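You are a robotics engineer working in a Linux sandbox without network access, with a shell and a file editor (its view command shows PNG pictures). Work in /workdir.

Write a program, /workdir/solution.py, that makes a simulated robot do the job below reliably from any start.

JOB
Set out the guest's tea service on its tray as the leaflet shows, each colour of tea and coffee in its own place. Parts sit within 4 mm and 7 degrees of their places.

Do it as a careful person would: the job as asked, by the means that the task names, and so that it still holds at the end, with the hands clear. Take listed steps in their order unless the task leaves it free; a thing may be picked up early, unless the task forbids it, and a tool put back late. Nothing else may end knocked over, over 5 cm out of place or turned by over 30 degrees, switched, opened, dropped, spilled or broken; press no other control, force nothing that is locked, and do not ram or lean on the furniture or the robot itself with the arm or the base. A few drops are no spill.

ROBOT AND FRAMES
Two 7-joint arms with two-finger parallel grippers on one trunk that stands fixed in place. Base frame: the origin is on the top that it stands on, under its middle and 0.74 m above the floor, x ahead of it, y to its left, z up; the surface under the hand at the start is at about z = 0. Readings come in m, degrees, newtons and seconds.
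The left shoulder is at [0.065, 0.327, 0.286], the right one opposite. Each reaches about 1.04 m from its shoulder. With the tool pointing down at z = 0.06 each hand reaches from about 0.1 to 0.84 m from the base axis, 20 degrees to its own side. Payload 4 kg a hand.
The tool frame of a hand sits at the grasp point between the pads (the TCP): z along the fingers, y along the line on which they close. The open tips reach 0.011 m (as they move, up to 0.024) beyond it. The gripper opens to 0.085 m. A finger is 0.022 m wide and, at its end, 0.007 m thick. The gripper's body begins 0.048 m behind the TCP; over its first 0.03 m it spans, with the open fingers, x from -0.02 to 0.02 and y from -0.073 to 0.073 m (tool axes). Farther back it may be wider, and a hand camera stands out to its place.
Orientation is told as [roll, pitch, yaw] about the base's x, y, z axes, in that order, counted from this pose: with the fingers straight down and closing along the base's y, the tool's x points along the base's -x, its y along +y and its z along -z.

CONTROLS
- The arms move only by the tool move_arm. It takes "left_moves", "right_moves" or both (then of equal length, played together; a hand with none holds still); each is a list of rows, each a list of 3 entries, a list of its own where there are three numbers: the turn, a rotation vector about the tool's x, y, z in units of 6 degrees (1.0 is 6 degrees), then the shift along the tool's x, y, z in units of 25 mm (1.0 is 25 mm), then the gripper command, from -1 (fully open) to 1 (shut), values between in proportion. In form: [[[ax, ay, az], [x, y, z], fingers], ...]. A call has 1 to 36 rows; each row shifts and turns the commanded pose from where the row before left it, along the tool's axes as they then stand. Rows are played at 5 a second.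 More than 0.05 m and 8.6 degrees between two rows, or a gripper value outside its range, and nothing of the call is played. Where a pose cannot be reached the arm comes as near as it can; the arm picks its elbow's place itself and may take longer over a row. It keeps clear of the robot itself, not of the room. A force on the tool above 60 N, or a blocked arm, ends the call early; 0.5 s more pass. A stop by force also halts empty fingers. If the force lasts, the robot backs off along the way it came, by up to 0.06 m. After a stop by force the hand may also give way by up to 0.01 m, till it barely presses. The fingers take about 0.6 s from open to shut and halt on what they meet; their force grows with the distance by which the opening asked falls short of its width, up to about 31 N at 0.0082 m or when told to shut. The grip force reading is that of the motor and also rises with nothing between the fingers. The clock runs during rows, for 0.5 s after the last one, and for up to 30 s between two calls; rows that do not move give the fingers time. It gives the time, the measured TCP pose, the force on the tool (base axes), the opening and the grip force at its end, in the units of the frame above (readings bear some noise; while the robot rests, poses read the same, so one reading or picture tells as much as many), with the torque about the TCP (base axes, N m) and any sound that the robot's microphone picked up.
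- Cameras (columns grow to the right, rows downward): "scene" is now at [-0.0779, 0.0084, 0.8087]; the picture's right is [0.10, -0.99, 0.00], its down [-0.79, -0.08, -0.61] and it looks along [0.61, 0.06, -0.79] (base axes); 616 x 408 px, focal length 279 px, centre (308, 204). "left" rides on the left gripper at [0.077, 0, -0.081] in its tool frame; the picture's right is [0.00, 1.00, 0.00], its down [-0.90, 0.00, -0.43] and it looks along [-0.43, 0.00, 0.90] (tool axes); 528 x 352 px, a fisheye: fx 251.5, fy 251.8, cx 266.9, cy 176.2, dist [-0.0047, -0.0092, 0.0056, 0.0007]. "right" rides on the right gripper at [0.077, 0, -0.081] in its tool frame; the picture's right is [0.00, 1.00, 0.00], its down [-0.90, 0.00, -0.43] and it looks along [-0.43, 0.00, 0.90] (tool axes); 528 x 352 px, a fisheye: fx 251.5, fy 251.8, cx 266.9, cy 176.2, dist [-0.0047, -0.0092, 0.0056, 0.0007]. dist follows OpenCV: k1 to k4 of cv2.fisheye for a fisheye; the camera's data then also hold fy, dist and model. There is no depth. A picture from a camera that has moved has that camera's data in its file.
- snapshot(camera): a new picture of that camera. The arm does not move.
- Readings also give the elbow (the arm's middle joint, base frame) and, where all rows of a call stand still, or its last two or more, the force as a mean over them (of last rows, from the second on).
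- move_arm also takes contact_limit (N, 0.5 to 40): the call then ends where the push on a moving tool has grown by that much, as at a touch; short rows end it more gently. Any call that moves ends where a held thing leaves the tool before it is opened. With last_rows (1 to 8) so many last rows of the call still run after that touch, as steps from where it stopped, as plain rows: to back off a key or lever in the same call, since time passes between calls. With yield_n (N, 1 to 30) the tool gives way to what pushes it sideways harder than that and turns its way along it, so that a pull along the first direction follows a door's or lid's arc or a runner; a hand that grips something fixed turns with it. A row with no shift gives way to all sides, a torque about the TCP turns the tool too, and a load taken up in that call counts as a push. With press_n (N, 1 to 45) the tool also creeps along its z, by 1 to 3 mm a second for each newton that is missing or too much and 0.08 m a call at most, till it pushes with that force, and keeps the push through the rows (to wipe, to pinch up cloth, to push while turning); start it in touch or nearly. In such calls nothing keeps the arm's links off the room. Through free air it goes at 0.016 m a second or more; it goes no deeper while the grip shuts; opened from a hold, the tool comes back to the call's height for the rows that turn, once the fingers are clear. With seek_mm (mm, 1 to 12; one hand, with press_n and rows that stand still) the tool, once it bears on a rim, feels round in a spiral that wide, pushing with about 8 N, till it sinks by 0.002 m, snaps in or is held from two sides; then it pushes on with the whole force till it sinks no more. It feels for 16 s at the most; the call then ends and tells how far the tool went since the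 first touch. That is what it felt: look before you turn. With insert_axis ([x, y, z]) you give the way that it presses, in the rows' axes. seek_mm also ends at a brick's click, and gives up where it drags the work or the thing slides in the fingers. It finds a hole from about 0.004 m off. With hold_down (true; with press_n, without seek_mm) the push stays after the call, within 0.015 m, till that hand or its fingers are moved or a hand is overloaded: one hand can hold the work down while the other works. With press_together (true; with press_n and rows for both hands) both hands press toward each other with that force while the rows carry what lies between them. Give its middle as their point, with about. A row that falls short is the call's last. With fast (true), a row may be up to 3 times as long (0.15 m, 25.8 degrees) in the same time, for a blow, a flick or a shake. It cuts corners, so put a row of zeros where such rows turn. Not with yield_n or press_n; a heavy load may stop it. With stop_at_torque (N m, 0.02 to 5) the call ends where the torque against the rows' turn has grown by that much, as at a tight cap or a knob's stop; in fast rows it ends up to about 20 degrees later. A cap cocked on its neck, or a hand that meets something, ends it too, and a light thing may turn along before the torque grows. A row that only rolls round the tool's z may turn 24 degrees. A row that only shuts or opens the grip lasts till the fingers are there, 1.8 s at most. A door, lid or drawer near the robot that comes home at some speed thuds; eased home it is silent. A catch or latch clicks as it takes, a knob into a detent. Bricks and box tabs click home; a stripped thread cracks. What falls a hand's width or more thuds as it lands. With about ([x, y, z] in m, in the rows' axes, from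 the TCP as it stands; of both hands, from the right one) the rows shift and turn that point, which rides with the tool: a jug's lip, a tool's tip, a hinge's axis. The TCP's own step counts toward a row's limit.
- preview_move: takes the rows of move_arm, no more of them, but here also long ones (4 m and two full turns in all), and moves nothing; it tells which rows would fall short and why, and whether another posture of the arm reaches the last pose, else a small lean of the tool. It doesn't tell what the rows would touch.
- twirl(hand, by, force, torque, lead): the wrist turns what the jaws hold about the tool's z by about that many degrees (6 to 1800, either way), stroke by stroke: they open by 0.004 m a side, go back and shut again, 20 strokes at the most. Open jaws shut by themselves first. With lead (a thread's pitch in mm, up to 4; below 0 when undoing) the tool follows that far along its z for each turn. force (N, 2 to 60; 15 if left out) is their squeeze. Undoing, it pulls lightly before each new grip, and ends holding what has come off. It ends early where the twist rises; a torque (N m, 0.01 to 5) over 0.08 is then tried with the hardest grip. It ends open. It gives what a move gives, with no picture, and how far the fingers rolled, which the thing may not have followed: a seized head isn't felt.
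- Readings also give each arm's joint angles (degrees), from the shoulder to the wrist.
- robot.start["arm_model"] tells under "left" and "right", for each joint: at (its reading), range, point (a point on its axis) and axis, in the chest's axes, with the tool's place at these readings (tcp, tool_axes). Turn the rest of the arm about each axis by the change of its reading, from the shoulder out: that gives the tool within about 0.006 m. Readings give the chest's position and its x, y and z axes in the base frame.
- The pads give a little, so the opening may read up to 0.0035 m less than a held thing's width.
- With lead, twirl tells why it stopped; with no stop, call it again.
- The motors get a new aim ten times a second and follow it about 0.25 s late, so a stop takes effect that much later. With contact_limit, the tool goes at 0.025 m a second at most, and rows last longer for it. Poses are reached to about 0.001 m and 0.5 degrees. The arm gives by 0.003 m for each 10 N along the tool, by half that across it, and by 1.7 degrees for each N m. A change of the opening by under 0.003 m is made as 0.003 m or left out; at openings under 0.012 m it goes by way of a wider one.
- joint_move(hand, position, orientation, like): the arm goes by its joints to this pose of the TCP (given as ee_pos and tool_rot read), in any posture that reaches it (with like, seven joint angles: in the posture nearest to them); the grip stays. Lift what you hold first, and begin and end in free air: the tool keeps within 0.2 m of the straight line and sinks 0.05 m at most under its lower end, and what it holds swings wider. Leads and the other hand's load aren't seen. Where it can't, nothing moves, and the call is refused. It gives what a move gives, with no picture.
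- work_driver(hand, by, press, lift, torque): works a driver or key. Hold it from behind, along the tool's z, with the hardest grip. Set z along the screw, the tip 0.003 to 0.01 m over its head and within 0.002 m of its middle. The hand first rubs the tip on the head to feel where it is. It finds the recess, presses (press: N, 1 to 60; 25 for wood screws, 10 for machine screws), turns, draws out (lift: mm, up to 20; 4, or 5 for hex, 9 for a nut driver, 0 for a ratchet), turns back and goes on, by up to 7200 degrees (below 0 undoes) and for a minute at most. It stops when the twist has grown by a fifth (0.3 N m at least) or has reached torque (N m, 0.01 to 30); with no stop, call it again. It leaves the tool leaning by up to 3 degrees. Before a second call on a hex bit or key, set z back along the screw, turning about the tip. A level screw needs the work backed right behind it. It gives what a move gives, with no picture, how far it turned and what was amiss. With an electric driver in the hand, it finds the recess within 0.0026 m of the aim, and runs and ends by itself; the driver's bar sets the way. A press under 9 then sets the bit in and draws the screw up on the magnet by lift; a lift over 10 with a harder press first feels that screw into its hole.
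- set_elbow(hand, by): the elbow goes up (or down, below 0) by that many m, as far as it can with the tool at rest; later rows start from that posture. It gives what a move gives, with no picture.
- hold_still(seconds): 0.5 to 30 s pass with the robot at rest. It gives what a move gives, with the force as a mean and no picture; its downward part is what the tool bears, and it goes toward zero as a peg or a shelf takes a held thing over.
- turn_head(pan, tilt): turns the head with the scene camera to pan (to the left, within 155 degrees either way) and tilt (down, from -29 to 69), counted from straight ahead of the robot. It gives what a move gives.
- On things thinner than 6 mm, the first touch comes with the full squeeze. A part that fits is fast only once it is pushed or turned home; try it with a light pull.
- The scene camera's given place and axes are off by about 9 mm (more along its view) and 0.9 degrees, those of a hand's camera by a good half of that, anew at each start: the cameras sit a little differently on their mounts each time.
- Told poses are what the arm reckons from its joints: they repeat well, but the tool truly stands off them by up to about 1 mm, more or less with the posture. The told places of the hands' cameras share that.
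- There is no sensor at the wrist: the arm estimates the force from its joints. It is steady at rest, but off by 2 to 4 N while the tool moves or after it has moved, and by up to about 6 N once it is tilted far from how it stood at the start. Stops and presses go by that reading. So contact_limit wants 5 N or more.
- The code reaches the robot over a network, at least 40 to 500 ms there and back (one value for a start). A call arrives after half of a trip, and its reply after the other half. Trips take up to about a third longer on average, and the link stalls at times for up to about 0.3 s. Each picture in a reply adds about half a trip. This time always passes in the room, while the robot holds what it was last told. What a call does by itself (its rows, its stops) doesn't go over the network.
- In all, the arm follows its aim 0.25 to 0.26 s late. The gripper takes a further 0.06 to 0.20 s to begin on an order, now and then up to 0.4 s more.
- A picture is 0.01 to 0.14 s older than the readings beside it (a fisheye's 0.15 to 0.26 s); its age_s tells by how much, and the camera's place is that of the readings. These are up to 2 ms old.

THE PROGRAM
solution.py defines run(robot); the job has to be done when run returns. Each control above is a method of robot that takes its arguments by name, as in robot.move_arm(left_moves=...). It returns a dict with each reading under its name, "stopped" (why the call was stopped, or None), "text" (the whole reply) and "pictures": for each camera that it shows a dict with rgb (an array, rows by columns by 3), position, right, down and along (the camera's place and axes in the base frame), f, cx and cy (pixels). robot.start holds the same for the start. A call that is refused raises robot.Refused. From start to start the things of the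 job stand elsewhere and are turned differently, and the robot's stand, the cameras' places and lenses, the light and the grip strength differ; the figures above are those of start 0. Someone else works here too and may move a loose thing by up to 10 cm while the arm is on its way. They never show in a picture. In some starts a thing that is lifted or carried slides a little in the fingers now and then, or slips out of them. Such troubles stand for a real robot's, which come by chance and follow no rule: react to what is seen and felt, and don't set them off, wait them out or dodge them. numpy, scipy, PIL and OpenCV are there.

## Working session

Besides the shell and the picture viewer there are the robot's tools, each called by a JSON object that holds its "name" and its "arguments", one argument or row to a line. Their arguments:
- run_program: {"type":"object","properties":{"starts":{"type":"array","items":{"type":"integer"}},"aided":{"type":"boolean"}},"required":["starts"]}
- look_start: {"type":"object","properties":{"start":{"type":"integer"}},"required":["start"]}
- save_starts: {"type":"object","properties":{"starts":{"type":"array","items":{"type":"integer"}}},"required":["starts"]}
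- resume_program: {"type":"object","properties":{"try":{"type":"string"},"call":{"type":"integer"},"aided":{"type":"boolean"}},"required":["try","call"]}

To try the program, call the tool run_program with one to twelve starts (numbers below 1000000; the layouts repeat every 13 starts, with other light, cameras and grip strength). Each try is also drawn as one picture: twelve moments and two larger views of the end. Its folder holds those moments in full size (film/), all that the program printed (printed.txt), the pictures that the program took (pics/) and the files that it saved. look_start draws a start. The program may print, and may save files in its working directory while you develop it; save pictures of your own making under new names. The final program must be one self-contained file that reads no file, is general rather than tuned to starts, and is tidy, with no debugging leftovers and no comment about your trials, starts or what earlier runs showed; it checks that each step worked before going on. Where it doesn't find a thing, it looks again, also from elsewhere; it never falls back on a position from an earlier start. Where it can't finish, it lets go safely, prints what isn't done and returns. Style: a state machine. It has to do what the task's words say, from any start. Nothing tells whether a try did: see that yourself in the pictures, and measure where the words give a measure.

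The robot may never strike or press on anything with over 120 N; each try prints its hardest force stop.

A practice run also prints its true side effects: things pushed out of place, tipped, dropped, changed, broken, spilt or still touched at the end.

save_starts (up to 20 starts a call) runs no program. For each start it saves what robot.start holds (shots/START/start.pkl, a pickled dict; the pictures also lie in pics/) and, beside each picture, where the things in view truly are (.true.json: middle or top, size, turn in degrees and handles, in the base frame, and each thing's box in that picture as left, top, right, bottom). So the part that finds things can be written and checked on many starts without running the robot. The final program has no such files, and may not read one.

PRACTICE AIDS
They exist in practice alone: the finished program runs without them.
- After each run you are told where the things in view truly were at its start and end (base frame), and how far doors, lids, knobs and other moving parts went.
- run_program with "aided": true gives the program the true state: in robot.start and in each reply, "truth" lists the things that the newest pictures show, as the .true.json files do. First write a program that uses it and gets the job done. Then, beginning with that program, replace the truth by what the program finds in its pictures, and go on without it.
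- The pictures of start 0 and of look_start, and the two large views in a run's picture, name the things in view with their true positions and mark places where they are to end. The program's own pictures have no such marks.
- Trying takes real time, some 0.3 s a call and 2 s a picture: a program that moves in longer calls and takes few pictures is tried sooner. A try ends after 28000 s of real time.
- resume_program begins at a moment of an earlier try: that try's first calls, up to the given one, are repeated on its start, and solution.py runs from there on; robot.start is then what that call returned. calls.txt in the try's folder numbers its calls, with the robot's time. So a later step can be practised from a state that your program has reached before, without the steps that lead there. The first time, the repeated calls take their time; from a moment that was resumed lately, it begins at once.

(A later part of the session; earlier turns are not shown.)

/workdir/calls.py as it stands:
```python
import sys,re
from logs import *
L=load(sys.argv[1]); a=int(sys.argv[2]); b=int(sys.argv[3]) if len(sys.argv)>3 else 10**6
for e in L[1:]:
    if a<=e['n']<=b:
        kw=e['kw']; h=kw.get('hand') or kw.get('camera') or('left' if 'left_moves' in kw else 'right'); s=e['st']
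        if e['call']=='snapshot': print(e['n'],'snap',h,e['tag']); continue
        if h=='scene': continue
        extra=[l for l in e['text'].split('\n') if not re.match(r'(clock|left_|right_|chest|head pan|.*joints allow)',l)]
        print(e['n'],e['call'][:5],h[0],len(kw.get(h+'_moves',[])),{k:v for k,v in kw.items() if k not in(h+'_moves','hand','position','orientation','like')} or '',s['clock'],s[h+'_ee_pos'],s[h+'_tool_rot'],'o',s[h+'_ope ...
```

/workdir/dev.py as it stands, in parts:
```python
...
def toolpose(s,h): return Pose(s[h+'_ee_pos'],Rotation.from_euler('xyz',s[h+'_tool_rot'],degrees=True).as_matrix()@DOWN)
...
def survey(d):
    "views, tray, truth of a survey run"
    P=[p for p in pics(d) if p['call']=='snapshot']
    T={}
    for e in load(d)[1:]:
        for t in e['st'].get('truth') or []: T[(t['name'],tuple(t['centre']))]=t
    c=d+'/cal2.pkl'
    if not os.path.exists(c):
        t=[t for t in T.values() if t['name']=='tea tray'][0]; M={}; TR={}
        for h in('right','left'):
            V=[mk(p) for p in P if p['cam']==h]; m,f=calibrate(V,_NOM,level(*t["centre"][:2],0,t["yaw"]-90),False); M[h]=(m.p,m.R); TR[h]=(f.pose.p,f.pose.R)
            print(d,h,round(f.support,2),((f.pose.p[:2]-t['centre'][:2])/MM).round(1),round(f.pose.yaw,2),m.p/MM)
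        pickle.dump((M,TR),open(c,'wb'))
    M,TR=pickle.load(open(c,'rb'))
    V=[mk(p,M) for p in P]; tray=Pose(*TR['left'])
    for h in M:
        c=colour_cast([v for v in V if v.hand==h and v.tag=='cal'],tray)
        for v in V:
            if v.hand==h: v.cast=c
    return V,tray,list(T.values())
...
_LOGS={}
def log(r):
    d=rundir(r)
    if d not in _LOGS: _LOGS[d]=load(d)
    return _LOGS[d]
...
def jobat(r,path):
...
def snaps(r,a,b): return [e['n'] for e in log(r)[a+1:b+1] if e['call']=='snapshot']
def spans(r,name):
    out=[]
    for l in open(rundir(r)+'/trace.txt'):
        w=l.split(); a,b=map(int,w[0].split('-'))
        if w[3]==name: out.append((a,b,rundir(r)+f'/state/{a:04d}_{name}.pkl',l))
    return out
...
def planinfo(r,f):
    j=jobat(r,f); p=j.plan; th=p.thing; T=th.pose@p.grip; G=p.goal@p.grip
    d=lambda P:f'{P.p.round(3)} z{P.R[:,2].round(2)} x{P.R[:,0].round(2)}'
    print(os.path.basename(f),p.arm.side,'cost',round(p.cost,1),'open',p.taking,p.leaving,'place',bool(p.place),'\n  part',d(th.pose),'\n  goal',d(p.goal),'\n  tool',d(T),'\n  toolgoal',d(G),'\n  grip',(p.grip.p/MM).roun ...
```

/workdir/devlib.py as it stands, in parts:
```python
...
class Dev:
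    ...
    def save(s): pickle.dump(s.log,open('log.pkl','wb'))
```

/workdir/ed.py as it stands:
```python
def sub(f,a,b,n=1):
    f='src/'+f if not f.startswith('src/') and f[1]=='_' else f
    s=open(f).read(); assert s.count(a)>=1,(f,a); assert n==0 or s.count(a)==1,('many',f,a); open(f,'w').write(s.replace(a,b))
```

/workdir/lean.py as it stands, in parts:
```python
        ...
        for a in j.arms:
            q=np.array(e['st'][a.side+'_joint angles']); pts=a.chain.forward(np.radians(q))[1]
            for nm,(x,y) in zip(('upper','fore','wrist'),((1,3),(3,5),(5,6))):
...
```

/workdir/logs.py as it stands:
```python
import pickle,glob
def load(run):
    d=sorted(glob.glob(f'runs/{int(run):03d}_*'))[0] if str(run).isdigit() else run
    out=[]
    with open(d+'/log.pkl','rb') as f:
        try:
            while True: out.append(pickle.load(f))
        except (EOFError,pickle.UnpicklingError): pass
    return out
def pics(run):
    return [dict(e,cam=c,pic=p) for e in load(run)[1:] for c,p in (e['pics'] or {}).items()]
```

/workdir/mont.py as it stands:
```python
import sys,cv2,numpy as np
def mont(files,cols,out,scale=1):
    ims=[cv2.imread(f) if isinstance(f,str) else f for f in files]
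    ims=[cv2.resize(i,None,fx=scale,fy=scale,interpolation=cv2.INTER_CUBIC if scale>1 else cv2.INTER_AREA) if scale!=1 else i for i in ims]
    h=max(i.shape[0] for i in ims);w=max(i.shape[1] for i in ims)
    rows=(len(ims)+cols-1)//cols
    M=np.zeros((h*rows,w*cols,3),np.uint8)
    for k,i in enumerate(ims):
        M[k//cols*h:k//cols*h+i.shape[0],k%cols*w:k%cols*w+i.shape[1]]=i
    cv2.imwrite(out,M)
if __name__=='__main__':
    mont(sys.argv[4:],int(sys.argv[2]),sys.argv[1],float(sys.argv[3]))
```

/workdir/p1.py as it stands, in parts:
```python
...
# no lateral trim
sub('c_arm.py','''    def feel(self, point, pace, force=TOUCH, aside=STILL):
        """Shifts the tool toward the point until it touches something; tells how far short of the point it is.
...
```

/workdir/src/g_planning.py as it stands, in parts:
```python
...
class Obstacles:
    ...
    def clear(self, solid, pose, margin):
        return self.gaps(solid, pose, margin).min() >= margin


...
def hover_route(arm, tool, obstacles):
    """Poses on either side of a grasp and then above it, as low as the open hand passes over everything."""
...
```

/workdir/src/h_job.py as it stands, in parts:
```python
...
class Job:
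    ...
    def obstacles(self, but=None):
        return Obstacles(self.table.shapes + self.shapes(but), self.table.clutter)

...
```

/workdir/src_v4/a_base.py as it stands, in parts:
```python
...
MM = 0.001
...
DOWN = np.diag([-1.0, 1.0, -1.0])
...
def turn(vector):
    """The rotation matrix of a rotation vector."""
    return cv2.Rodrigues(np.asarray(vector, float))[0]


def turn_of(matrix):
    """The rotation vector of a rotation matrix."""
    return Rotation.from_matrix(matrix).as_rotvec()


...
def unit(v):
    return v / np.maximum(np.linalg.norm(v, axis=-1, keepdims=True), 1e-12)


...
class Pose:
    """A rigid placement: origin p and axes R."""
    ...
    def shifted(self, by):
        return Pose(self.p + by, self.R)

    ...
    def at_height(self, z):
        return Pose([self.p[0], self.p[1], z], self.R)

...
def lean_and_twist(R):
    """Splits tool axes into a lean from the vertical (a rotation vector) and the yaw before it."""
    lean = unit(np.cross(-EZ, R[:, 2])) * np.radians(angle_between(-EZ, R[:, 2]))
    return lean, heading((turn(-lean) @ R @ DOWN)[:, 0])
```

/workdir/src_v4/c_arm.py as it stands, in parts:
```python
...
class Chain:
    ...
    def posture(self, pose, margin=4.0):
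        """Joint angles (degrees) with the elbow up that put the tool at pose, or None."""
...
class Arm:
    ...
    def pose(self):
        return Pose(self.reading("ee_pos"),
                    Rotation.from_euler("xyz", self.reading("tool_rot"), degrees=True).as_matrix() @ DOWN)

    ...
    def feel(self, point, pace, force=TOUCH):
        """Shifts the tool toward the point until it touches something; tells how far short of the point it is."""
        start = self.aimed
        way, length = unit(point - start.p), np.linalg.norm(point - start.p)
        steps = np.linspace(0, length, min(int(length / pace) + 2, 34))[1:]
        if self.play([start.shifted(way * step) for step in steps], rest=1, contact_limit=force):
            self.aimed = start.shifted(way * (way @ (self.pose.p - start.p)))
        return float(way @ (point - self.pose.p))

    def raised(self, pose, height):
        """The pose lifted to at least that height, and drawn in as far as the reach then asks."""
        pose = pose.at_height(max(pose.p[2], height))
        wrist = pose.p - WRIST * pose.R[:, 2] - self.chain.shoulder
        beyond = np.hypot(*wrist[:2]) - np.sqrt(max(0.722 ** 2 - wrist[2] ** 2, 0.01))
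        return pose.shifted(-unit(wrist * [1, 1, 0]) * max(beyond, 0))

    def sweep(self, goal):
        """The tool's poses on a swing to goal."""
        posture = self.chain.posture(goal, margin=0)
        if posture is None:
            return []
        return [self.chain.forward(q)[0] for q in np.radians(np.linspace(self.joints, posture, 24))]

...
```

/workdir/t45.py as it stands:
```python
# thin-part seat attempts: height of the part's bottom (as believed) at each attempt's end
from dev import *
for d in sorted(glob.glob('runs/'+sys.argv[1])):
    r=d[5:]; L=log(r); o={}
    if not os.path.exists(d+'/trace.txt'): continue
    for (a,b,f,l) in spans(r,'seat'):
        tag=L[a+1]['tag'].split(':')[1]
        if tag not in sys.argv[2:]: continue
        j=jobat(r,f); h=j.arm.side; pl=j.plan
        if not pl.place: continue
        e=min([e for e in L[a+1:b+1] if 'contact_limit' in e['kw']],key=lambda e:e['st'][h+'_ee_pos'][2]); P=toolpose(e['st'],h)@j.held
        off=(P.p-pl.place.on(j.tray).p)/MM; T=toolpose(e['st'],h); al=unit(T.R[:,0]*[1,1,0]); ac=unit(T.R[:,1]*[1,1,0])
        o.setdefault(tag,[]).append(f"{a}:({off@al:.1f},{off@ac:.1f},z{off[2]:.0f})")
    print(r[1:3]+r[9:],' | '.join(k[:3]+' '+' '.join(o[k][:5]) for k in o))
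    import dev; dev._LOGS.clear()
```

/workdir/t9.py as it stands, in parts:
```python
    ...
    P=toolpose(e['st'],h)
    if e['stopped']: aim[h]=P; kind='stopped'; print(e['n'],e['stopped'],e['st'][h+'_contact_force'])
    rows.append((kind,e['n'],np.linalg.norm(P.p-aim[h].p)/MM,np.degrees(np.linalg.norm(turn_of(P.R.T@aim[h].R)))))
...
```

```bash
cd /workdir && cat > t51.py <<'E'
from dev import *
r=sys.argv[1]; L=log(r)
for (a,b,f,l) in spans(r,'seat')[:int(sys.argv[2])]:
    j=jobat(r,f); h=j.arm.side; pl=j.plan
    e=min([e for e in L[a+1:b+1] if 'contact_limit' in e['kw']],key=lambda e:e['st'][h+'_ee_pos'][2]); T=toolpose(e['st'],h)
    t=[t for t in e['st'].get('truth') or [] if t['name'] in('tea tray',) or 'divider' in t['name']]
    print(a,j.misses,'target',(j.target.p/MM).round(1),'aimed',(j.arm.aimed.p/MM).round(1),'tool',(T.p/MM).round(1),round(lean_and_twist(T.R)[1],1),(np.degrees(lean_and_twist(T.R)[0])).round(1),'over',(toolpose(L[a+1]['st'],h).p/MM).round(1),'tray',(j.tray.p/MM).round(1),round(j.tray.yaw,2),'held',(j.held.p/MM).round(1),e['st'][h+'_contact_force'],np.round(e['st'][h+'_joint angles']))
for n in snaps(r,40,150):
    print(n,[(t['name'][:7],t['centre'],t['yaw'],t['tilt']) for t in L[n]['st'].get('truth') or [] if t['name']=='tea tray' or 'lower' in t['name']])
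E
python3 t51.py 025_start54 13
```

```text
49 0 target [460.1 423.3  48.6] aimed [459.9 423.4  84.6] tool [459.9 422.7  74.3] -90.4 [ 0.1  0.1 -0. ] over [459.8 423.7  84.7] tray [530.6 314.7  -0. ] -0.28 held [-0.3 -0.  40.6] [-1.5, -0.4, -0.6] [-12.  33.   2. 112.  -1.  36. -75.]
57 1 target [459.9 422.2  48.6] aimed [460.1 423.3  84.6] tool [460.5 421.6  74.5] -90.4 [ 0.1  0.1 -0. ] over [460.5 422.   84.3] tray [530.3 314.4   0. ] -0.28 held [-0.3 -0.  40.6] [1.1, -0.4, 0.8] [-10.  33.   4. 112.  -3.  36. -74.]
65 2 target [459.9 423.6  48.6] aimed [459.9 423.   84.6] tool [460.9 423.2  74.4] -90.4 [ 0.1 -0.   0. ] over [460.5 423.   84.7] tray [530.4 314.3   0. ] -0.28 held [-0.3 -0.  40.6] [-0.4, 0.0, 0.1] [ -9.  33.   5. 112.  -5.  36. -72.]
73 3 target [460.4 422.8  48.6] aimed [459.9 422.9  84.6] tool [462.  422.4  74.7] -90.4 [ 0.1 -0.   0. ] over [461.8 422.4  84.3] tray [530.3 314.5   0. ] -0.28 held [-0.3 -0.  40.6] [-0.1, -1.4, 0.0] [ -8.  33.   7. 112.  -6.  36. -71.]
81 4 target [459.4 422.4  48.6] aimed [459.8 423.1  84.6] tool [461.9 421.8  74.7] -90.4 [ 0.1 -0.2  0. ] over [461.6 422.8  84.9] tray [530.5 314.1   0. ] -0.28 held [-0.3 -0.  40.6] [-0.8, -0.1, -1.0] [ -7.  33.   8. 112.  -8.  36. -69.]
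89 5 target [459.8 421.3  48.6] aimed [460.  422.7  84.6] tool [462.  421.1  74.5] -90.4 [ 0.1 -0.2  0. ] over [461.2 421.1  85.1] tray [530.3 314.3   0. ] -0.28 held [-0.3 -0.  40.6] [0.1, -1.3, 2.1] [ -6.  33.  10. 112.  -9.  36. -68.]
97 6 target [460.  424.7  48.6] aimed [459.8 422.9  84.6] tool [462.5 424.3  74.7] -90.5 [ 0.1 -0.2  0. ] over [462.2 423.8  84.6] tray [530.5 314.6   0. ] -0.28 held [-0.3 -0.  40.6] [-1.3, -0.6, 0.1] [ -6.  33.  11. 112. -10.  36. -67.]
105 7 target [460.6 421.8  48.6] aimed [460.  423.2  84.6] tool [463.  421.8  74.6] -90.5 [-0.  -0.2  0. ] over [462.2 421.6  83.4] tray [530.4 314.4   0. ] -0.27 held [-0.3 -0.  40.6] [-0.4, 1.0, 2.1] [ -5.  33.  12. 112. -11.  36. -66.]
113 8 target [459.6 421.7  48.6] aimed [459.9 423.   84.6] tool [462.  421.5  74.4] -90.5 [-0.  -0.2  0. ] over [461.9 422.   84.7] tray [530.8 314.4   0. ] -0.27 held [-0.3 -0.  40.6] [-0.7, -1.3, 0.0] [ -4.  33.  13. 112. -12.  36. -65.]
121 9 target [460.5 424.   48.6] aimed [460.3 422.9  84.6] tool [463.6 424.1  74.3] -90.4 [-0.  -0.2  0. ] over [462.7 424.4  84.3] tray [530.3 314.6   0. ] -0.27 held [-0.3 -0.  40.6] [0.7, 0.0, 0.0] [ -4.  33.  14. 112. -13.  36. -64.]
129 10 target [459.2 423.6  48.6] aimed [459.8 423.2  84.6] tool [458.  424.2  78.4] -90.5 [-0.  -0.1  0. ] over [462.2 423.8  85. ] tray [530.4 314.2   0. ] -0.28 held [-0.3 -0.  40.6] [-1.3, 0.4, 0.5] [ -3.  32.  15. 112. -13.  37. -64.]
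138 11 target [459.8 420.6  51.4] aimed [459.9 422.8  87.4] tool [459.4 420.6  78.5] -90.5 [-0.  -0.2  0. ] over [459.6 420.9  87.8] tray [530.3 314.6   0. ] -0.28 held [-0.3 -0.  43.4] [0.6, 0.2, 0.7] [ -2.  32.  15. 112. -14.  37. -63.]
146 12 target [460.  425.4  51.4] aimed [459.8 423.2  87.4] tool [459.3 425.2  76.9] -90.4 [ 0.4 -0.1  0. ] over [459.2 426.   87.8] tray [530.4 314.2   0. ] -0.28 held [-0.3 -0.  43.4] [-0.1, 0.8, -1.1] [ -2.  33.  16. 112. -14.  37. -63.]
41 [('tea tra', [0.53, 0.315, 0.017], 90.0, 0), ('lower d', [0.42, 0.573, 0.025], 90.0, 0)]
45 [('tea tra', [0.53, 0.315, 0.017], 90.0, 0), ('lower d', [0.42, 0.573, 0.025], 90.0, 0)]
49 [('tea tra', [0.53, 0.315, 0.017], 90.0, 0), ('lower d', [0.459, 0.424, 0.06], 90.0, 0)]
57 [('tea tra', [0.53, 0.315, 0.017], 90.0, 0), ('lower d', [0.46, 0.423, 0.06], 90.0, 0)]
65 [('tea tra', [0.53, 0.315, 0.017], 90.0, 0), ('lower d', [0.46, 0.423, 0.06], 90.0, 0)]
73 [('tea tra', [0.53, 0.315, 0.017], 90.0, 0), ('lower d', [0.461, 0.422, 0.06], 90.0, 0)]
81 [('tea tra', [0.53, 0.315, 0.017], 90.0, 0), ('lower d', [0.461, 0.423, 0.06], 90.0, 0)]
89 [('tea tra', [0.53, 0.315, 0.017], 90.0, 0), ('lower d', [0.462, 0.423, 0.06], 90.0, 0)]
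97 [('tea tra', [0.53, 0.315, 0.017], 90.0, 0), ('lower d', [0.461, 0.423, 0.06], 90.0, 0)]
105 [('tea tra', [0.53, 0.315, 0.017], 90.0, 0), ('lower d', [0.462, 0.423, 0.059], 90.0, 0)]
113 [('tea tra', [0.53, 0.315, 0.017], 90.0, 0), ('lower d', [0.461, 0.423, 0.06], 90.0, 0)]
121 [('tea tra', [0.53, 0.315, 0.017], 90.0, 0), ('lower d', [0.462, 0.424, 0.06], 90.0, 0)]
129 [('tea tra', [0.53, 0.315, 0.017], 90.0, 0), ('lower d', [0.462, 0.424, 0.056], 90.0, 0)]
138 [('tea tra', [0.53, 0.315, 0.017], 90.0, 0), ('lower d', [0.459, 0.424, 0.059], 90.0, 0)]
146 [('tea tra', [0.53, 0.315, 0.017], 90.0, 0), ('lower d', [0.458, 0.424, 0.059], 90.0, 0)]
```

```bash
cd /workdir && cat > t52.py <<'E'
from dev import *
import dev
D=[]
for d in sorted(glob.glob('runs/024*')+glob.glob('runs/025*')):
    if not os.path.exists(d+'/log.pkl'): continue
    L=log(d); C={}; pend={}
    for e in L[1:]:
        if 'st' not in e or not e.get('st'): continue
        if e['call']=='joint_move':
            h=e['kw']['hand']; C[h]=Pose(e['kw']['position'],Rotation.from_euler('xyz',e['kw']['orientation'],degrees=True).as_matrix()@DOWN); pend[h]=None
        elif e['call']=='move_arm':
            h='left' if 'left_moves' in e['kw'] else 'right'
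            if C.get(h) is None: continue
            P=C[h]; s=P
            for t,sh,g in e['kw'][h+'_moves']: P=P@Pose(np.array(sh)*.025,turn(np.radians(np.array(t)*6)))
            M=toolpose(e['st'],h)
            if e['stopped'] or 'out of reach' in e['text']:
                if 'contact_limit' in e['kw'] and pend[h] is None and np.linalg.norm((P.p-s.p)[:2])<2e-4:
                    C[h]=s.at_height(M.p[2]); pend[h]=((M.p-C[h].p)/MM,np.degrees(turn_of(M.R@C[h].R.T)),e['stopped'][:20],e['kw']['contact_limit'],[])
                else: C[h]=None
            else:
                C[h]=P
                if pend.get(h) and np.linalg.norm(P.p-s.p)>.01 and not np.any(e['kw'][h+'_moves'][-1][1]) and 'contact_limit' not in e['kw']:
                    if not pend[h][4]: D.append((*pend[h][0],*pend[h][1],*((M.p-P.p)/MM),*np.degrees(turn_of(M.R@P.R.T)),pend[h][3]))
                    pend[h][4].append(1)
                elif pend.get(h) and 'contact_limit' not in e['kw'] and np.linalg.norm(P.p-s.p)<1e-6 and not pend[h][4] and np.linalg.norm(M.p-P.p)<.01 and M.p[2]-pend[h][0][2]>0: pass
    dev._LOGS.clear()
D=np.array(D); D=D[np.abs(D[:,6:8]).max(1)<5]; print(len(D)); np.save('v/D.npy',D)
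for k in (0,1,3,4,5):
    x,y=D[:,k],D[:,6+k]; print(k,'std stop',x.std().round(2),'mean',x.mean().round(2),'after',y.std().round(2),y.mean().round(2),'slope',np.polyfit(x,y,1).round(2),'resid if reset',(y-x).std().round(2))
print('z',D[:,8].mean(),D[:,8].std())
E
python3 t52.py; python3 calls.py runs/025_start54 50 58 | cut -c1-420
```

```text
10
0 std stop 0.32 mean 0.08 after 0.39 0.04 slope [-0.37  0.07] resid if reset 0.57
1 std stop 0.34 mean -0.17 after 0.37 -0.13 slope [ 0.8 -0. ] resid if reset 0.26
3 std stop 0.13 mean 0.07 after 0.08 0.03 slope [0.22 0.01] resid if reset 0.13
4 std stop 0.12 mean 0.05 after 0.13 -0.03 slope [ 0.79 -0.07] resid if reset 0.09
5 std stop 0.19 mean -0.02 after 0.21 -0.03 slope [ 1.06 -0.01] resid if reset 0.03
z 0.12620196646807305 0.254190941086298
50 move_ l 2  146.7 [0.4598, 0.4237, 0.0847] [0.0, 0.1, -90.4] o 0.0027 39.9 F [-1.0, -1.3, -0.6]   
51 move_ l 34 {'contact_limit': 6.0} 149.8 [0.4599, 0.4227, 0.0743] [-0.1, 0.1, -90.4] o 0.0027 40.0 F [-1.5, -0.4, -0.6]  stopped in row 12 (left hand): the force on the tool changed by as much as was asked; the commanded pose now lies on the row's line, as far along as the tool got stopped in row 12 (left hand): the force on the tool changed by as much as was asked; the commanded pose now lies on the row's line, as
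52 move_ l 5  151.3 [0.46, 0.4226, 0.0843] [0.0, 0.1, -90.4] o 0.0027 39.7 F [-1.1, -0.8, -2.3]   
53 move_ l 14  154.7 [0.459, 0.3152, 0.0921] [0.0, 0.1, -90.4] o 0.0027 40.2 F [-0.3, 1.6, 1.0]   
54 move_ l 27 {'contact_limit': 12.0} 160.7 [0.4597, 0.3147, 0.0668] [0.0, 0.1, -90.4] o 0.0027 39.7 F [-1.1, 1.1, 1.7]  stopped in row 27 (left hand): the force on the tool changed by as much as was asked; the commanded pose now lies on the row's line, as far along as the tool got stopped in row 27 (left hand): the force on the tool changed by as much as was asked; the commanded pose now lies on the row's line, as f
55 move_ l 3  161.8 [0.4601, 0.3151, 0.079] [0.0, 0.1, -90.4] o 0.0027 40.6 F [-0.5, 0.6, 0.1]   
56 move_ l 17  165.8 [0.4602, 0.4231, 0.0843] [0.0, 0.1, -90.4] o 0.0027 39.9 F [0.8, 0.5, 1.1]   
57 snap left aim:lower divider
58 move_ l 2  166.9 [0.4605, 0.422, 0.0843] [0.0, 0.1, -90.4] o 0.0027 39.8 F [1.0, 1.0, 0.4]   
```

```bash
cd /workdir && cat > t53.py <<'E'
from dev import *
def track(d):
    L=log(d); C={}; out=[]
    for e in L[1:]:
        if not e.get('st'): continue
        if e['call']=='joint_move':
            h=e['kw']['hand']; C[h]=Pose(e['kw']['position'],Rotation.from_euler('xyz',e['kw']['orientation'],degrees=True).as_matrix()@DOWN)
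            M=toolpose(e['st'],h); out.append((e,h,'J',(M.p-C[h].p)/MM,np.degrees(turn_of(M.R@C[h].R.T)),C[h].p*0))
        elif e['call']=='move_arm':
            h='left' if 'left_moves' in e['kw'] else 'right'
            if C.get(h) is None: continue
            P=s=C[h]
            for t,sh,g in e['kw'][h+'_moves']: P=P@Pose(np.array(sh)*.025,turn(np.radians(np.array(t)*6)))
            M=toolpose(e['st'],h); k='m' if np.any(e['kw'][h+'_moves'][-1][1]) else 'r'
            if e['stopped'] or 'out of reach' in e['text']:
                if 'as much as was asked' not in (e['stopped'] or ''): C[h]=None; continue
                w=unit(P.p-s.p); P=s.shifted(w*(w@(M.p-s.p))); k='S'
            C[h]=P; out.append((e,h,k,(M.p-P.p)/MM,np.degrees(turn_of(M.R@P.R.T)),(P.p-s.p)/MM))
    return out
if __name__=='__main__':
    for e,h,k,dp,dr,mv in track(sys.argv[1]):
        if int(sys.argv[2])<=e['n']<=int(sys.argv[3]): print(e['n'],k,e['tag'].split(':')[0].ljust(9),dp.round(1),dr.round(1),mv.round())
E
python3 t53.py 025_start54 36 100
```

```text
37 J approach  [ 0.2  0.  -0.4] [-0.2 -0.2  0.1] [0. 0. 0.]
38 r approach  [ 0.3 -0.4 -0.6] [-0.2 -0.2 -0. ] [  0.   0. -75.]
40 r approach  [ 0.4 -0.3 -0.2] [-0.2 -0.2 -0. ] [80.  0.  0.]
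42 m approach  [-0.1 -0.4 -0.2] [0.1 0.  0.2] [-40.  -0.   0.]
43 r approach  [ 0.   0.2 -0.1] [ 0.1 -0.   0.1] [ -0.  -0. -35.]
44 r grasp     [ 0.   0.3 -0. ] [0.1 0.  0.2] [ -0.   0. -40.]
46 r grasp     [0.  0.3 0.1] [0.1 0.  0.2] [0. 0. 0.]
47 m carry     [0.6 0.3 0.3] [0.1 0.  0.2] [ 0.  0. 12.]
48 r carry     [-0.2  0.3  0. ] [ 0.1 -0.  -0.1] [  39. -149.   23.]
50 r seat      [-0.3  0.4  0.1] [ 0.1 -0.  -0.1] [ 0. -0.  0.]
51 S seat      [-0.2 -0.6  0. ] [ 0.1  0.1 -0.1] [  0.   0. -10.]
52 r seat      [-0.1 -0.7 -0.3] [ 0.1 -0.  -0.1] [ 0.  0. 10.]
53 r square_up [-0.6 -0.1 -0.5] [ 0.1 -0.  -0.1] [  -1. -108.    8.]
54 S square_up [ 0.1 -0.6  0. ] [ 0.1 -0.  -0.1] [  0.   0. -26.]
55 m carry     [ 0.5 -0.2  0.2] [ 0.1 -0.  -0.1] [ 0.  0. 12.]
56 r carry     [ 0.1 -0.2 -0.3] [ 0.1 -0.  -0.1] [  1. 108.   6.]
58 r seat      [ 0.6 -0.2 -0.3] [ 0.1 -0.  -0.1] [-0. -1.  0.]
59 S seat      [ 0.6 -0.6  0. ] [ 0.1  0.1 -0.1] [  0.   0. -10.]
60 r seat      [ 0.4 -0.5 -0.7] [ 0.1 -0.  -0.1] [ 0.  0. 10.]
61 r square_up [-0.1 -0.1 -0.2] [ 0.1 -0.  -0.1] [  -1. -108.    8.]
62 S square_up [0.6 0.1 0. ] [ 0.1 -0.  -0.1] [  0.   0. -26.]
63 m carry     [ 0.2 -0.1  0.4] [ 0.1 -0.  -0.1] [ 0.  0. 12.]
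64 r carry     [0.5 0.  0. ] [ 0.1 -0.  -0.1] [  1. 109.   6.]
66 r seat      [ 0.6 -0.6  0.1] [ 0.1 -0.  -0.1] [0. 1. 0.]
67 S seat      [ 1.  -0.4  0. ] [ 0.1 -0.  -0.1] [  0.   0. -10.]
68 r seat      [ 0.1 -0.5 -0.2] [ 0.1 -0.  -0.1] [ 0.  0. 10.]
69 r square_up [-0.3 -0.2  0. ] [ 0.1 -0.  -0.1] [  -1. -108.    8.]
70 S square_up [ 0.7 -0.2  0. ] [ 0.1 -0.  -0.1] [  0.   0. -26.]
71 m carry     [ 1.  -0.1  0.2] [ 0.1 -0.  -0.1] [ 0.  0. 12.]
72 r carry     [ 0.9 -0.7 -0.5] [ 0.1 -0.  -0.1] [  1. 107.   6.]
74 r seat      [ 1.4 -0.4 -0.3] [ 0.1  0.1 -0.1] [ 1. -0.  0.]
75 S seat      [ 1.6 -0.4  0. ] [ 0.1 -0.  -0.1] [  0.   0. -10.]
76 r seat      [ 1.1 -0.4 -0. ] [ 0.1 -0.  -0.1] [ 0.  0. 10.]
77 r square_up [ 0.4 -0.6 -0.1] [ 0.1 -0.  -0.1] [  -1. -108.    8.]
78 S square_up [ 1.2 -0.3  0. ] [ 0.1 -0.1 -0.1] [  0.   0. -26.]
79 m carry     [ 1.6 -0.2  0.4] [-0.  -0.2 -0.2] [ 0.  0. 12.]
80 r carry     [ 1.7 -0.3  0.2] [-0.  -0.2 -0.2] [ -0. 108.   6.]
82 r seat      [2.2 0.4 0.3] [-0.  -0.2 -0.2] [-0. -1.  0.]
83 S seat      [ 2.5 -0.6  0. ] [ 0.1 -0.2 -0.1] [  0.   0. -10.]
84 r seat      [ 1.7 -0.7  0.1] [ 0.1 -0.2 -0.2] [ 0.  0. 10.]
85 r square_up [ 0.9  0.1 -0.4] [-0.  -0.2 -0.2] [  -1. -108.    8.]
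86 S square_up [ 1.2 -0.3  0. ] [-0.  -0.1 -0.1] [  0.   0. -26.]
87 m carry     [ 1.8 -0.2 -0.4] [-0.  -0.2 -0.2] [ 0.  0. 12.]
88 r carry     [ 1.6 -0.1  0.3] [-0.  -0.2 -0.1] [  1. 108.   6.]
90 r seat      [ 1.4 -0.2  0.5] [ 0.1 -0.2 -0.1] [-0. -1.  0.]
91 S seat      [ 2.2 -0.2  0. ] [ 0.1 -0.2 -0.1] [  0.   0. -10.]
92 r seat      [ 2.  -0.1  0.1] [ 0.1 -0.2 -0.1] [ 0.  0. 10.]
93 r square_up [ 1.4 -0.6 -0.2] [-0.  -0.2 -0.1] [  -1. -108.    8.]
94 S square_up [ 1.5 -0.2  0. ] [-0.  -0.1 -0.2] [  0.   0. -26.]
95 m carry     [ 1.8 -0.1  0.6] [-0.  -0.2 -0.1] [ 0.  0. 12.]
96 r carry     [ 1.8 -0.1  0.2] [ 0.1 -0.2 -0.1] [  1. 110.   6.]
98 r seat      [ 2.2 -0.9 -0. ] [ 0.1 -0.2 -0.1] [0. 2. 0.]
99 S seat      [ 2.5 -0.4  0. ] [ 0.1 -0.2 -0.2] [  0.   0. -10.]
100 r seat      [ 1.6 -0.8 -0.1] [ 0.1 -0.2 -0.2] [ 0.  0. 10.]
```

```bash
cd /workdir && cat > t54.py <<'E'
from t53 import *
import dev
D=[]
for i,d in enumerate(sorted(glob.glob('runs/023*')+glob.glob('runs/024*')+glob.glob('runs/025*'))):
    if not os.path.exists(d+'/log.pkl'): continue
    ns=nc=0; seg=0; path=0
    for e,h,k,dp,dr,mv in track(d):
        if k=='J': ns=nc=0; seg=e['n']; path=0
        nc+=1; path+=np.linalg.norm(mv)
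        if k=='S': ns+=1
        D.append(dict(run=d[5:],seg=(i,seg),n=e['n'],h=h,k=k,tag=e['tag'],dp=dp,dr=dr,mv=mv,ns=ns,nc=nc,path=path,q=np.array(e['st'][h+'_joint angles']),p=np.array(e['st'][h+'_ee_pos']),cl='contact_limit' in e['kw']))
    dev._LOGS.clear()
pickle.dump(D,open('v/D.pkl','wb'))
E
python3 t54.py; cat > t55.py <<'E'
import pickle,numpy as np
D=pickle.load(open('v/D.pkl','rb'))
R=[d for d in D if d['k']=='r' and np.abs(d['dp']).max()<5 and d['tag'].split(':')[0] in('carry','seat','approach') and not d['cl']]
def st(S): 
    a=np.array([d['dp'] for d in S]); return f'n{len(S)} mean {a.mean(0).round(2)} std {a.std(0).round(2)}' if len(S)>3 else ''
for ns in (0,1,2,3,4,6,8): print('stops',ns,st([d for d in R if d['ns']==ns]))
for h in('left','right'):
  for a,b in ((-60,-20),(-20,-10),(-10,-3),(-3,3),(3,10),(10,20),(20,60)): print(h,'q3',a,b,st([d for d in R if d['ns']==0 and d['h']==h and a<=d['q'][2]<b]))
E
python3 t55.py
```

```text
stops 0 n2650 mean [-0.03 -0.02  0.01] std [0.31 0.33 0.36]
stops 1 n74 mean [ 0.12  0.02 -0.04] std [0.47 0.37 0.31]
stops 2 n34 mean [ 0.07 -0.15 -0.05] std [0.51 0.45 0.33]
stops 3 n18 mean [-0.42 -0.14  0.04] std [0.88 0.48 0.45]
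stops 4 n19 mean [-0.4   0.03 -0.07] std [1.44 0.55 0.16]
stops 6 n14 mean [-0.26  0.23  0.06] std [1.94 0.72 0.31]
stops 8 n12 mean [0.7  1.1  0.08] std [1.15 2.04 0.42]
left q3 -60 -20 n102 mean [-0.06  0.02  0.37] std [0.4  0.51 0.63]
left q3 -20 -10 n34 mean [-0.11 -0.11  0.24] std [0.32 0.31 0.29]
left q3 -10 -3 n172 mean [-0.05 -0.03  0.12] std [0.33 0.34 0.33]
left q3 -3 3 n1874 mean [-0.03 -0.02 -0.03] std [0.3  0.31 0.32]
left q3 3 10 n195 mean [-0.05  0.03  0.04] std [0.32 0.37 0.41]
left q3 10 20 n41 mean [-0.03  0.01  0.06] std [0.48 0.3  0.39]
left q3 20 60 n64 mean [0.04 0.   0.17] std [0.34 0.36 0.43]
right q3 -60 -20 n4 mean [ 0.3   0.11 -0.1 ] std [0.23 0.27 0.23]
right q3 -20 -10 
right q3 -10 -3 n38 mean [ 0.1  -0.13  0.04] std [0.27 0.37 0.36]
right q3 -3 3 n111 mean [ 0.01 -0.14 -0.06] std [0.28 0.3  0.32]
right q3 3 10 n4 mean [ 0.02 -0.02 -0.02] std [0.38 0.21 0.11]
right q3 10 20 
right q3 20 60 n6 mean [ 0.35 -0.16  0.17] std [0.12 0.24 0.24]
```

```bash
cd /workdir && cat > t55.py <<'E'
import pickle,numpy as np,itertools
D=pickle.load(open('v/D.pkl','rb'))
def run(a,b,grp=None):
    out=[]; seg=None
    for i,d in enumerate(D):
        if d['k']=='J': off=np.zeros(2); prev=np.zeros(2)
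        e=d['dp'][:2]-off
        if d['k']=='S': off=off+a*e+b*prev; e=d['dp'][:2]-off
        elif d['k']=='r' and d['ns']>=1 and np.abs(d['dp']).max()<5 and d['tag'].split(':')[0] in('carry','seat','square_up') and not d['cl'] and (grp is None or grp[0]<=d['ns']<=grp[1]): out.append(e)
        prev=e
    return np.sqrt(np.mean(np.square(out))),len(out)
for grp in ((1,1),(2,4),(5,99)):
    print(grp,run(0,0,grp)[1])
    for a in (0,.25,.5,.75,1): print(' ',a,[round(run(a,b,grp)[0],2) for b in (0,.25,.5,1)])
E
python3 t55.py | sed 's/np.float64//g'
```

```text
(1, 1) 79
  0 [(0.43), (0.45), (0.5), (0.64)]
  0.25 [(0.39), (0.42), (0.47), (0.61)]
  0.5 [(0.38), (0.41), (0.46), (0.6)]
  0.75 [(0.39), (0.42), (0.47), (0.61)]
  1 [(0.42), (0.45), (0.5), (0.64)]
(2, 4) 73
  0 [(0.77), (0.74), (0.71), (0.68)]
  0.25 [(0.63), (0.61), (0.6), (0.63)]
  0.5 [(0.55), (0.54), (0.54), (0.65)]
  0.75 [(0.51), (0.51), (0.53), (0.75)]
  1 [(0.51), (0.52), (0.57), (0.98)]
(5, 99) 122
  0 [(1.44), (0.95), (0.79), (0.71)]
  0.25 [(0.79), (0.66), (0.61), (0.7)]
  0.5 [(0.58), (0.53), (0.55), (0.83)]
  0.75 [(0.51), (0.52), (0.59), (1.21)]
  1 [(0.53), (0.59), (0.74), (3.08)]
```

```bash
cd /workdir && python3 - <<'E'
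from ed import sub
sub('c_arm.py','''            self.aimed = start.shifted(way * (way @ (self.pose.p - start.p)))
''','''            self.aimed = Pose(self.pose.p, start.R)
''')
E
for s in 53 57 58; do echo == $s; cat runs/025_start$s/printed.txt | cut -c1-170 | uniq -c | head -12; done; grep -n -m1 -A24 'verify -> CHOOSE' /dev/null; awk -F'[- ]' '$1>=88 && $1<=175' runs/025_start53/trace.txt | cut -c1-150 | head -40
```

```text
== 53
      1 practice: [(3, 'mint tea', 'lay'), (7, 'milk pot', 'lay'), (9, 'teal capsule', 'lay'), (13, 'water bottle', 'drop'), (15, 'saucer', 'lay'), (17, 'cup', 'drop')]
      1 119 laid mint tea [0.125 0.731 0.019] axis [0.4  0.91 0.  ]
     16 approach: there is no free way for the left hand
      1 Not done: the mint tea is not in its place.
      1 Not done: the camomile tea is not in its place.
      1 Not done: the berry tea is not in its place.
      2 Not done: the milk pot is not in its place.
      2 Not done: the teal capsule is not in its place.
      2 Not done: the gold capsule is not in its place.
      2 Not done: the water bottle is not in its place.
      1 Not done: the welcome card is not in its place.
      2 Not done: the saucer is not in its place.
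== 57
      1 practice: [(5, 'berry tea', 'lay'), (7, 'milk pot', 'lay'), (11, 'gold capsule', 'drop'), (12, 'water bottle', 'lay'), (16, 'saucer', 'drop'), (17, 'cup', 'lay')]
      1 170 laid berry tea [0.202 0.653 0.019] axis [-0.71  0.71  0.  ]
      1 Not done: the berry tea is not in its place.
      2 Not done: the milk pot is not in its place.
      2 Not done: the teal capsule is not in its place.
      2 Not done: the gold capsule is not in its place.
      2 Not done: the water bottle is not in its place.
      1 Not done: the welcome card is not in its place.
      2 Not done: the saucer is not in its place.
      2 Not done: the cup is not in its place.
      1 real s 1407 cpu 137 calls 565 clock 1280.7
== 58
      1 practice: [(3, 'mint tea', 'lay'), (6, 'milk pot', 'lay'), (8, 'teal capsule', 'lay'), (13, 'water bottle', 'lay'), (16, 'saucer', 'drop'), (17, 'cup', 'drop')]
      1 116 laid mint tea [0.263 0.794 0.019] axis [ 1.   -0.09  0.  ]
      1 Not done: the mint tea is not in its place.
      1 Not done: the camomile tea is not in its place.
      1 Not done: the berry tea is not in its place.
      2 Not done: the milk pot is not in its place.
      2 Not done: the teal capsule is not in its place.
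      2 Not done: the gold capsule is not in its place.
      2 Not done: the water bottle is not in its place.
      1 Not done: the welcome card is not in its place.
      2 Not done: the saucer is not in its place.
      2 Not done: the cup is not in its place.
88-90 t215 cpu0 carry -> AIM 
90-91 t215 cpu1 aim -> SEAT 
91-93 t224 cpu0 seat -> RELEASE 
93-97 t230 cpu0 release -> VERIFY 
97-98 t230 cpu0 verify -> CHOOSE 
98-98 t230 cpu0 choose -> CHOOSE 
98-98 t230 cpu0 choose -> APPROACH mint tea left cost 7.2 at [0.484 0.712 0.034] tilt 0 lean 45,45 STAGE
98-106 t248 cpu0 approach -> GRASP 
106-109 t253 cpu0 grasp -> CARRY 
109-112 t265 cpu0 carry -> AIM 
112-113 t265 cpu0 aim -> SEAT 
113-115 t271 cpu0 seat -> RELEASE 
115-119 t277 cpu0 release -> VERIFY 
119-119 t277 cpu0 verify -> CHOOSE 
119-119 t277 cpu0 choose -> SEARCH 
119-126 t297 cpu1 search -> CHOOSE []
126-126 t297 cpu0 choose -> APPROACH mint tea left cost 0.2 at [0.122 0.727 0.025] tilt 0 lean 0,0 
126-131 t307 cpu0 approach -> CHOOSE 
131-131 t307 cpu0 choose -> APPROACH mint tea left cost 0.4 at [0.126 0.726 0.013] tilt 7 lean 7,0 
131-139 t316 cpu0 approach -> GRASP 
139-141 t320 cpu0 grasp -> CHOOSE 
141-141 t320 cpu0 choose -> SEARCH 
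141-149 t346 cpu2 search -> CHOOSE ['mint tea']
149-149 t346 cpu0 choose -> SURVEY 
149-179 t418 cpu36 survey -> CHOOSE ['mint tea']
```

```bash
cd /workdir && time python3 t50.py '025*' | cut -c1-170 | awk 'NR<=60'; grep -B2 -m2 'no free way' runs/025_start53/trace.txt | cut -c1-170
```

```text
025_start52
  approach 142 mint tea was 1 now [0.335 0.421 0.019] tilt 90 m 0.81 moved 50 0.1s ([0.335, 0.421, 0.019], 90)
  approach 148 mint tea was 4 now [0.335 0.421 0.019] tilt 90 m 0.85 moved 49 0.2s ([0.335, 0.421, 0.019], 90)
  approach 211 camomile tea None ([0.348, 0.402, 0.019], 90)
  approach 225 camomile tea was 0 now [0.348 0.401 0.019] tilt 90 m 0.86 moved 51 0.2s ([0.348, 0.402, 0.019], 90)
  approach 230 camomile tea was 5 now [0.348 0.401 0.019] tilt 90 m 0.78 moved 51 0.2s ([0.348, 0.402, 0.019], 90)
  approach 247 camomile tea was 0 now [0.348 0.401 0.019] tilt 90 m 0.87 moved 54 0.1s ([0.348, 0.402, 0.019], 90)
  approach 253 camomile tea was 6 now [0.348 0.401 0.019] tilt 90 m 0.88 moved 50 0.2s ([0.348, 0.402, 0.019], 90)
  approach 270 camomile tea was 7 now [0.348 0.402 0.019] tilt 90 m 0.87 moved 50 0.1s ([0.348, 0.402, 0.019], 90)
  approach 276 camomile tea was 0 now [0.348 0.401 0.019] tilt 90 m 0.88 moved 55 0.1s ([0.348, 0.402, 0.019], 90)
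  approach 282 camomile tea was 8 now [0.348 0.402 0.019] tilt 90 m 0.84 moved 51 0.1s ([0.348, 0.402, 0.019], 90)
  approach 365 camomile tea was 2 now [0.331 0.411 0.019] tilt 90 m 0.86 moved 49 0.2s ([0.331, 0.412, 0.019], 90)
  approach 382 camomile tea was 0 now [0.331 0.411 0.019] tilt 90 m 0.86 moved 51 0.2s ([0.331, 0.412, 0.019], 90)
  approach 388 camomile tea was 5 now [0.331 0.411 0.019] tilt 90 m 0.75 moved 51 0.2s ([0.331, 0.412, 0.019], 90)
  approach 405 camomile tea was 0 now [0.331 0.411 0.019] tilt 90 m 0.86 moved 51 0.2s ([0.331, 0.412, 0.019], 90)
  approach 411 camomile tea was 5 now [0.331 0.411 0.019] tilt 90 m 0.71 moved 51 0.2s ([0.331, 0.412, 0.019], 90)
  approach 428 camomile tea was 0 now [0.331 0.411 0.019] tilt 90 m 0.86 moved 51 0.2s ([0.331, 0.412, 0.019], 90)
  approach 434 camomile tea was 5 now [0.331 0.411 0.019] tilt 90 m 0.77 moved 51 0.1s ([0.331, 0.412, 0.019], 90)
  approach 451 camomile tea was 0 now [0.331 0.411 0.019] tilt 90 m 0.86 moved 51 0.1s ([0.331, 0.412, 0.019], 90)
  approach 457 camomile tea was 5 now [0.331 0.411 0.019] tilt 90 m 0.73 moved 52 0.1s ([0.331, 0.412, 0.019], 90)
  approach 474 camomile tea was 0 now [0.331 0.411 0.019] tilt 90 m 0.86 moved 51 0.2s ([0.331, 0.412, 0.019], 90)
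  approach 480 camomile tea was 5 now [0.331 0.411 0.019] tilt 90 m 0.70 moved 51 0.2s ([0.331, 0.412, 0.019], 90)
  verify 141 mint tea was 0 now [0.335 0.421 0.019] tilt 90 m 0.92 moved 51 0.1s ([0.335, 0.421, 0.019], 90)
  verify 173 mint tea was 0 now [0.436 0.189 0.032] tilt 0 m 0.80 moved 8 0.5s ([0.435, 0.2, 0.048], 110)
  verify 364 camomile tea was 0 now [0.331 0.412 0.019] tilt 90 m 0.85 moved 50 0.1s ([0.331, 0.412, 0.019], 90)
  study 174 mint tea was 0 now [0.435 0.204 0.028] tilt 90 m 0.58 moved 52 1.6s ([0.435, 0.2, 0.048], 110)
025_start53
  approach 126 mint tea was 0 now [0.126 0.733 0.019] tilt 90 m 0.87 moved 52 0.1s ([0.126, 0.733, 0.019], 90)
  approach 131 mint tea was 7 now [0.127 0.733 0.019] tilt 90 m 0.87 moved 54 0.1s ([0.126, 0.733, 0.019], 90)
  study 209 mint tea was 90 now [0.125 0.733 0.019] tilt 90 m 0.61 moved 2 0.2s ([0.126, 0.733, 0.019], 90)
025_start54
  approach 270 breakfast tea was 4 now [0.356 0.672 0.019] tilt 90 m 0.83 moved 53 0.2s ([0.355, 0.672, 0.019], 90)
  verify 294 breakfast tea was 0 now [0.436 0.4   0.033] tilt 1 m 0.71 moved 2 0.4s ([0.434, 0.396, 0.048], 72)
025_start56
  approach 143 breakfast tea was 5 now [0.338 0.684 0.019] tilt 90 m 0.81 moved 52 0.1s ([0.338, 0.683, 0.019], 90)
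  verify 168 breakfast tea was 0 now [0.435 0.398 0.033] tilt 1 m 0.71 moved 2 0.4s ([0.435, 0.396, 0.048], 73)
025_start57
  approach 177 berry tea was 5 now [0.201 0.651 0.019] tilt 90 m 0.77 moved 53 0.1s ([0.201, 0.652, 0.019], 90)
  approach 182 berry tea was 5 now [0.202 0.651 0.019] tilt 90 m 0.73 moved 53 0.1s ([0.201, 0.652, 0.019], 90)
  approach 190 berry tea was 0 now [0.202 0.651 0.019] tilt 90 m 0.79 moved 51 0.1s ([0.201, 0.652, 0.019], 90)
  approach 208 berry tea was 16 now [0.202 0.651 0.019] tilt 90 m 0.77 moved 52 0.2s ([0.201, 0.652, 0.019], 90)
  approach 230 berry tea was 7 now [0.204 0.649 0.019] tilt 90 m 0.73 moved 51 0.1s ([0.203, 0.651, 0.019], 90)
  approach 249 berry tea was 0 now [0.204 0.65  0.019] tilt 90 m 0.75 moved 52 0.2s ([0.203, 0.651, 0.019], 90)
  approach 275 berry tea was 0 now [0.204 0.65  0.019] tilt 90 m 0.74 moved 52 0.1s ([0.203, 0.651, 0.019], 90)
  approach 302 berry tea was 0 now [0.204 0.65  0.019] tilt 90 m 0.75 moved 52 0.2s ([0.203, 0.651, 0.019], 90)
  approach 325 berry tea was 0 now [0.204 0.65  0.019] tilt 90 m 0.75 moved 52 0.2s ([0.203, 0.651, 0.019], 90)
  approach 352 berry tea was 0 now [0.204 0.65  0.019] tilt 90 m 0.75 moved 52 0.2s ([0.203, 0.651, 0.019], 90)
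  approach 379 berry tea was 0 now [0.204 0.65  0.019] tilt 90 m 0.74 moved 52 0.1s ([0.203, 0.651, 0.019], 90)
  approach 406 berry tea was 0 now [0.204 0.65  0.019] tilt 90 m 0.75 moved 52 0.2s ([0.203, 0.651, 0.019], 90)
  approach 433 berry tea was 0 now [0.204 0.65  0.019] tilt 90 m 0.76 moved 52 0.1s ([0.203, 0.651, 0.019], 90)
  approach 460 berry tea was 0 now [0.204 0.65  0.019] tilt 90 m 0.75 moved 53 0.1s ([0.203, 0.651, 0.019], 90)
  approach 483 berry tea was 0 now [0.204 0.65  0.019] tilt 90 m 0.76 moved 52 0.2s ([0.203, 0.651, 0.019], 90)
  approach 510 berry tea was 0 now [0.204 0.65  0.019] tilt 90 m 0.75 moved 52 0.2s ([0.203, 0.651, 0.019], 90)
  approach 537 berry tea was 0 now [0.204 0.65  0.019] tilt 90 m 0.74 moved 52 0.1s ([0.203, 0.651, 0.019], 90)
  verify 229 berry tea was 0 now [0.205 0.651 0.019] tilt 90 m 0.83 moved 50 0.1s ([0.203, 0.651, 0.019], 90)
  study 197 berry tea was 12 now [0.201 0.65  0.019] tilt 90 m 0.66 moved 51 0.2s ([0.201, 0.652, 0.019], 90)
  study 239 berry tea was 14 now [0.204 0.65  0.019] tilt 90 m 0.68 moved 51 0.3s ([0.203, 0.651, 0.019], 90)
025_start58
  approach 123 mint tea was 4 now [0.262 0.792 0.019] tilt 90 m 0.87 moved 52 0.1s ([0.262, 0.793, 0.019], 90)
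  approach 128 mint tea was 7 now [0.262 0.792 0.019] tilt 90 m 0.88 moved 55 0.1s ([0.262, 0.793, 0.019], 90)
219-219 t564 cpu0 choose -> DETOUR 
219-219 t564 cpu0 detour -> APPROACH 
219-222 t568 cpu0 approach -> TROUBLE there is no free way for the left hand 
--
222-222 t568 cpu0 choose -> DETOUR 
222-222 t568 cpu0 detour -> APPROACH 
222-222 t568 cpu0 approach -> TROUBLE there is no free way for the left hand 
real	0m35.063s
user	1m7.917s
sys	0m1.215s
```

```bash
cd /workdir && python3 t45.py '02[34]*' 'breakfast tea' 'mint tea' 'camomile tea' 'berry tea' | sed -E 's/[0-9]+:\([^z]*//g' | tr '\n' ';' ; cat > t56.py <<'E'
from dev import *
r='025_start53'
a,b,f,l=[s for s in spans(r,'approach') if s[0]==222][0]
j=jobat(r,f); planinfo(r,f); pl=j.plan; arm=pl.arm
hv=hover_route(arm,pl.thing.pose@pl.grip,j.obstacles()); print([h.p for h in hv],[arm.chain.posture(h,margin=0) for h in hv],arm.chain.posture(pl.thing.pose@pl.grip))
for h in (.2,.25,.3,.35,.4): print(arm.chain.posture(arm.raised(hv[0],h),margin=0), len(arm.sweep(arm.raised(hv[0],h))))
print(arm.chain.limits)
E
python3 t56.py
```

```text
2339 bre z0) | min z-0) | cam z4) | ber z7);2340 bre z0) | min z-0) | cam z4) | ber z6);2341 bre z-0) | min z0) | cam z6) | ber z4);2344 bre z0) | min z0) | cam z3) | ber z6);2345 ;2347 bre z-0) | min z-0) | cam z4) | ber z6);2348 bre z0) | min z-0) | cam z4) | ber z6);2349 bre z0) | min z-0) | cam z7) | ber z7);2350 bre z-0) | min z0) | cam z4) | ber z4);2351 bre z-0) | min z-0) | cam z3);2452 bre z-0) | min z0) | cam z3) | ber z7);2453 ;2454 bre z0) | min z0) | cam z6) | ber z6);2456 bre z0) z5) z41) z7) | min z29) z28) z28) z28) z27);2457 bre z0) | min z26) z0) | cam z3) | ber z5);2458 bre z0) | min z0) | cam z6) | ber z6);2459 bre z0) | min z25) z0) | cam z6) | ber z6);2460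 bre z0) | min z0) | cam z3) | ber z6);2461 bre z-0) | min z0) | cam z3) | ber z6);2462 bre z0) | min z1) | cam z3) | ber z6);2463 bre z0) | min z-0) | cam z25) z3) | ber z25);0222_approach.pkl left cost 7.2 open 51.4 47.4 place False 
  part [0.115 0.71  0.017] z[0.39 0.92 0.02] x[-0.92  0.39  0.  ] 
  goal [ 0.245  0.734 -0.   ] z[-0. -0.  1.] x[ 0.5   0.87 -0.  ] 
  tool [0.137 0.761 0.028] z[-0.27 -0.63 -0.72] x[ 0.28  0.67 -0.69] 
  toolgoal [0.237 0.738 0.055] z[ 0.61 -0.35 -0.71] x[ 0.61 -0.35  0.71] 
  grip [-0.  9. 55.] [-0.   -0.71 -0.71] [-1.  0.  0.]
[array([0.1121, 0.805 , 0.0727]), array([0.1856, 0.7735, 0.0727]), array([0.1366, 0.7607, 0.0727])] [array([-78.61  ,  70.8743,   0.    ,  42.9518,   8.6446, 108.9926,  11.42  ]), array([-71.934 ,  68.8633,   0.    ,  47.7641,   3.7571, 106.8609,   4.7985]), array([-75.7073,  64.9767,   0.    ,  57.1408,   6.308 , 101.1043,   7.6788])] [-75.711   69.0708   0.      56.8561   6.2434  97.3175   7.2612]
None 0
None 0
None 0
None 0
None 0
[[-175.  175.]
 [-126.  126.]
 [-175.  175.]
 [   2.  145.]
 [-175.  175.]
 [-117.  117.]
 [-175.  175.]]
```

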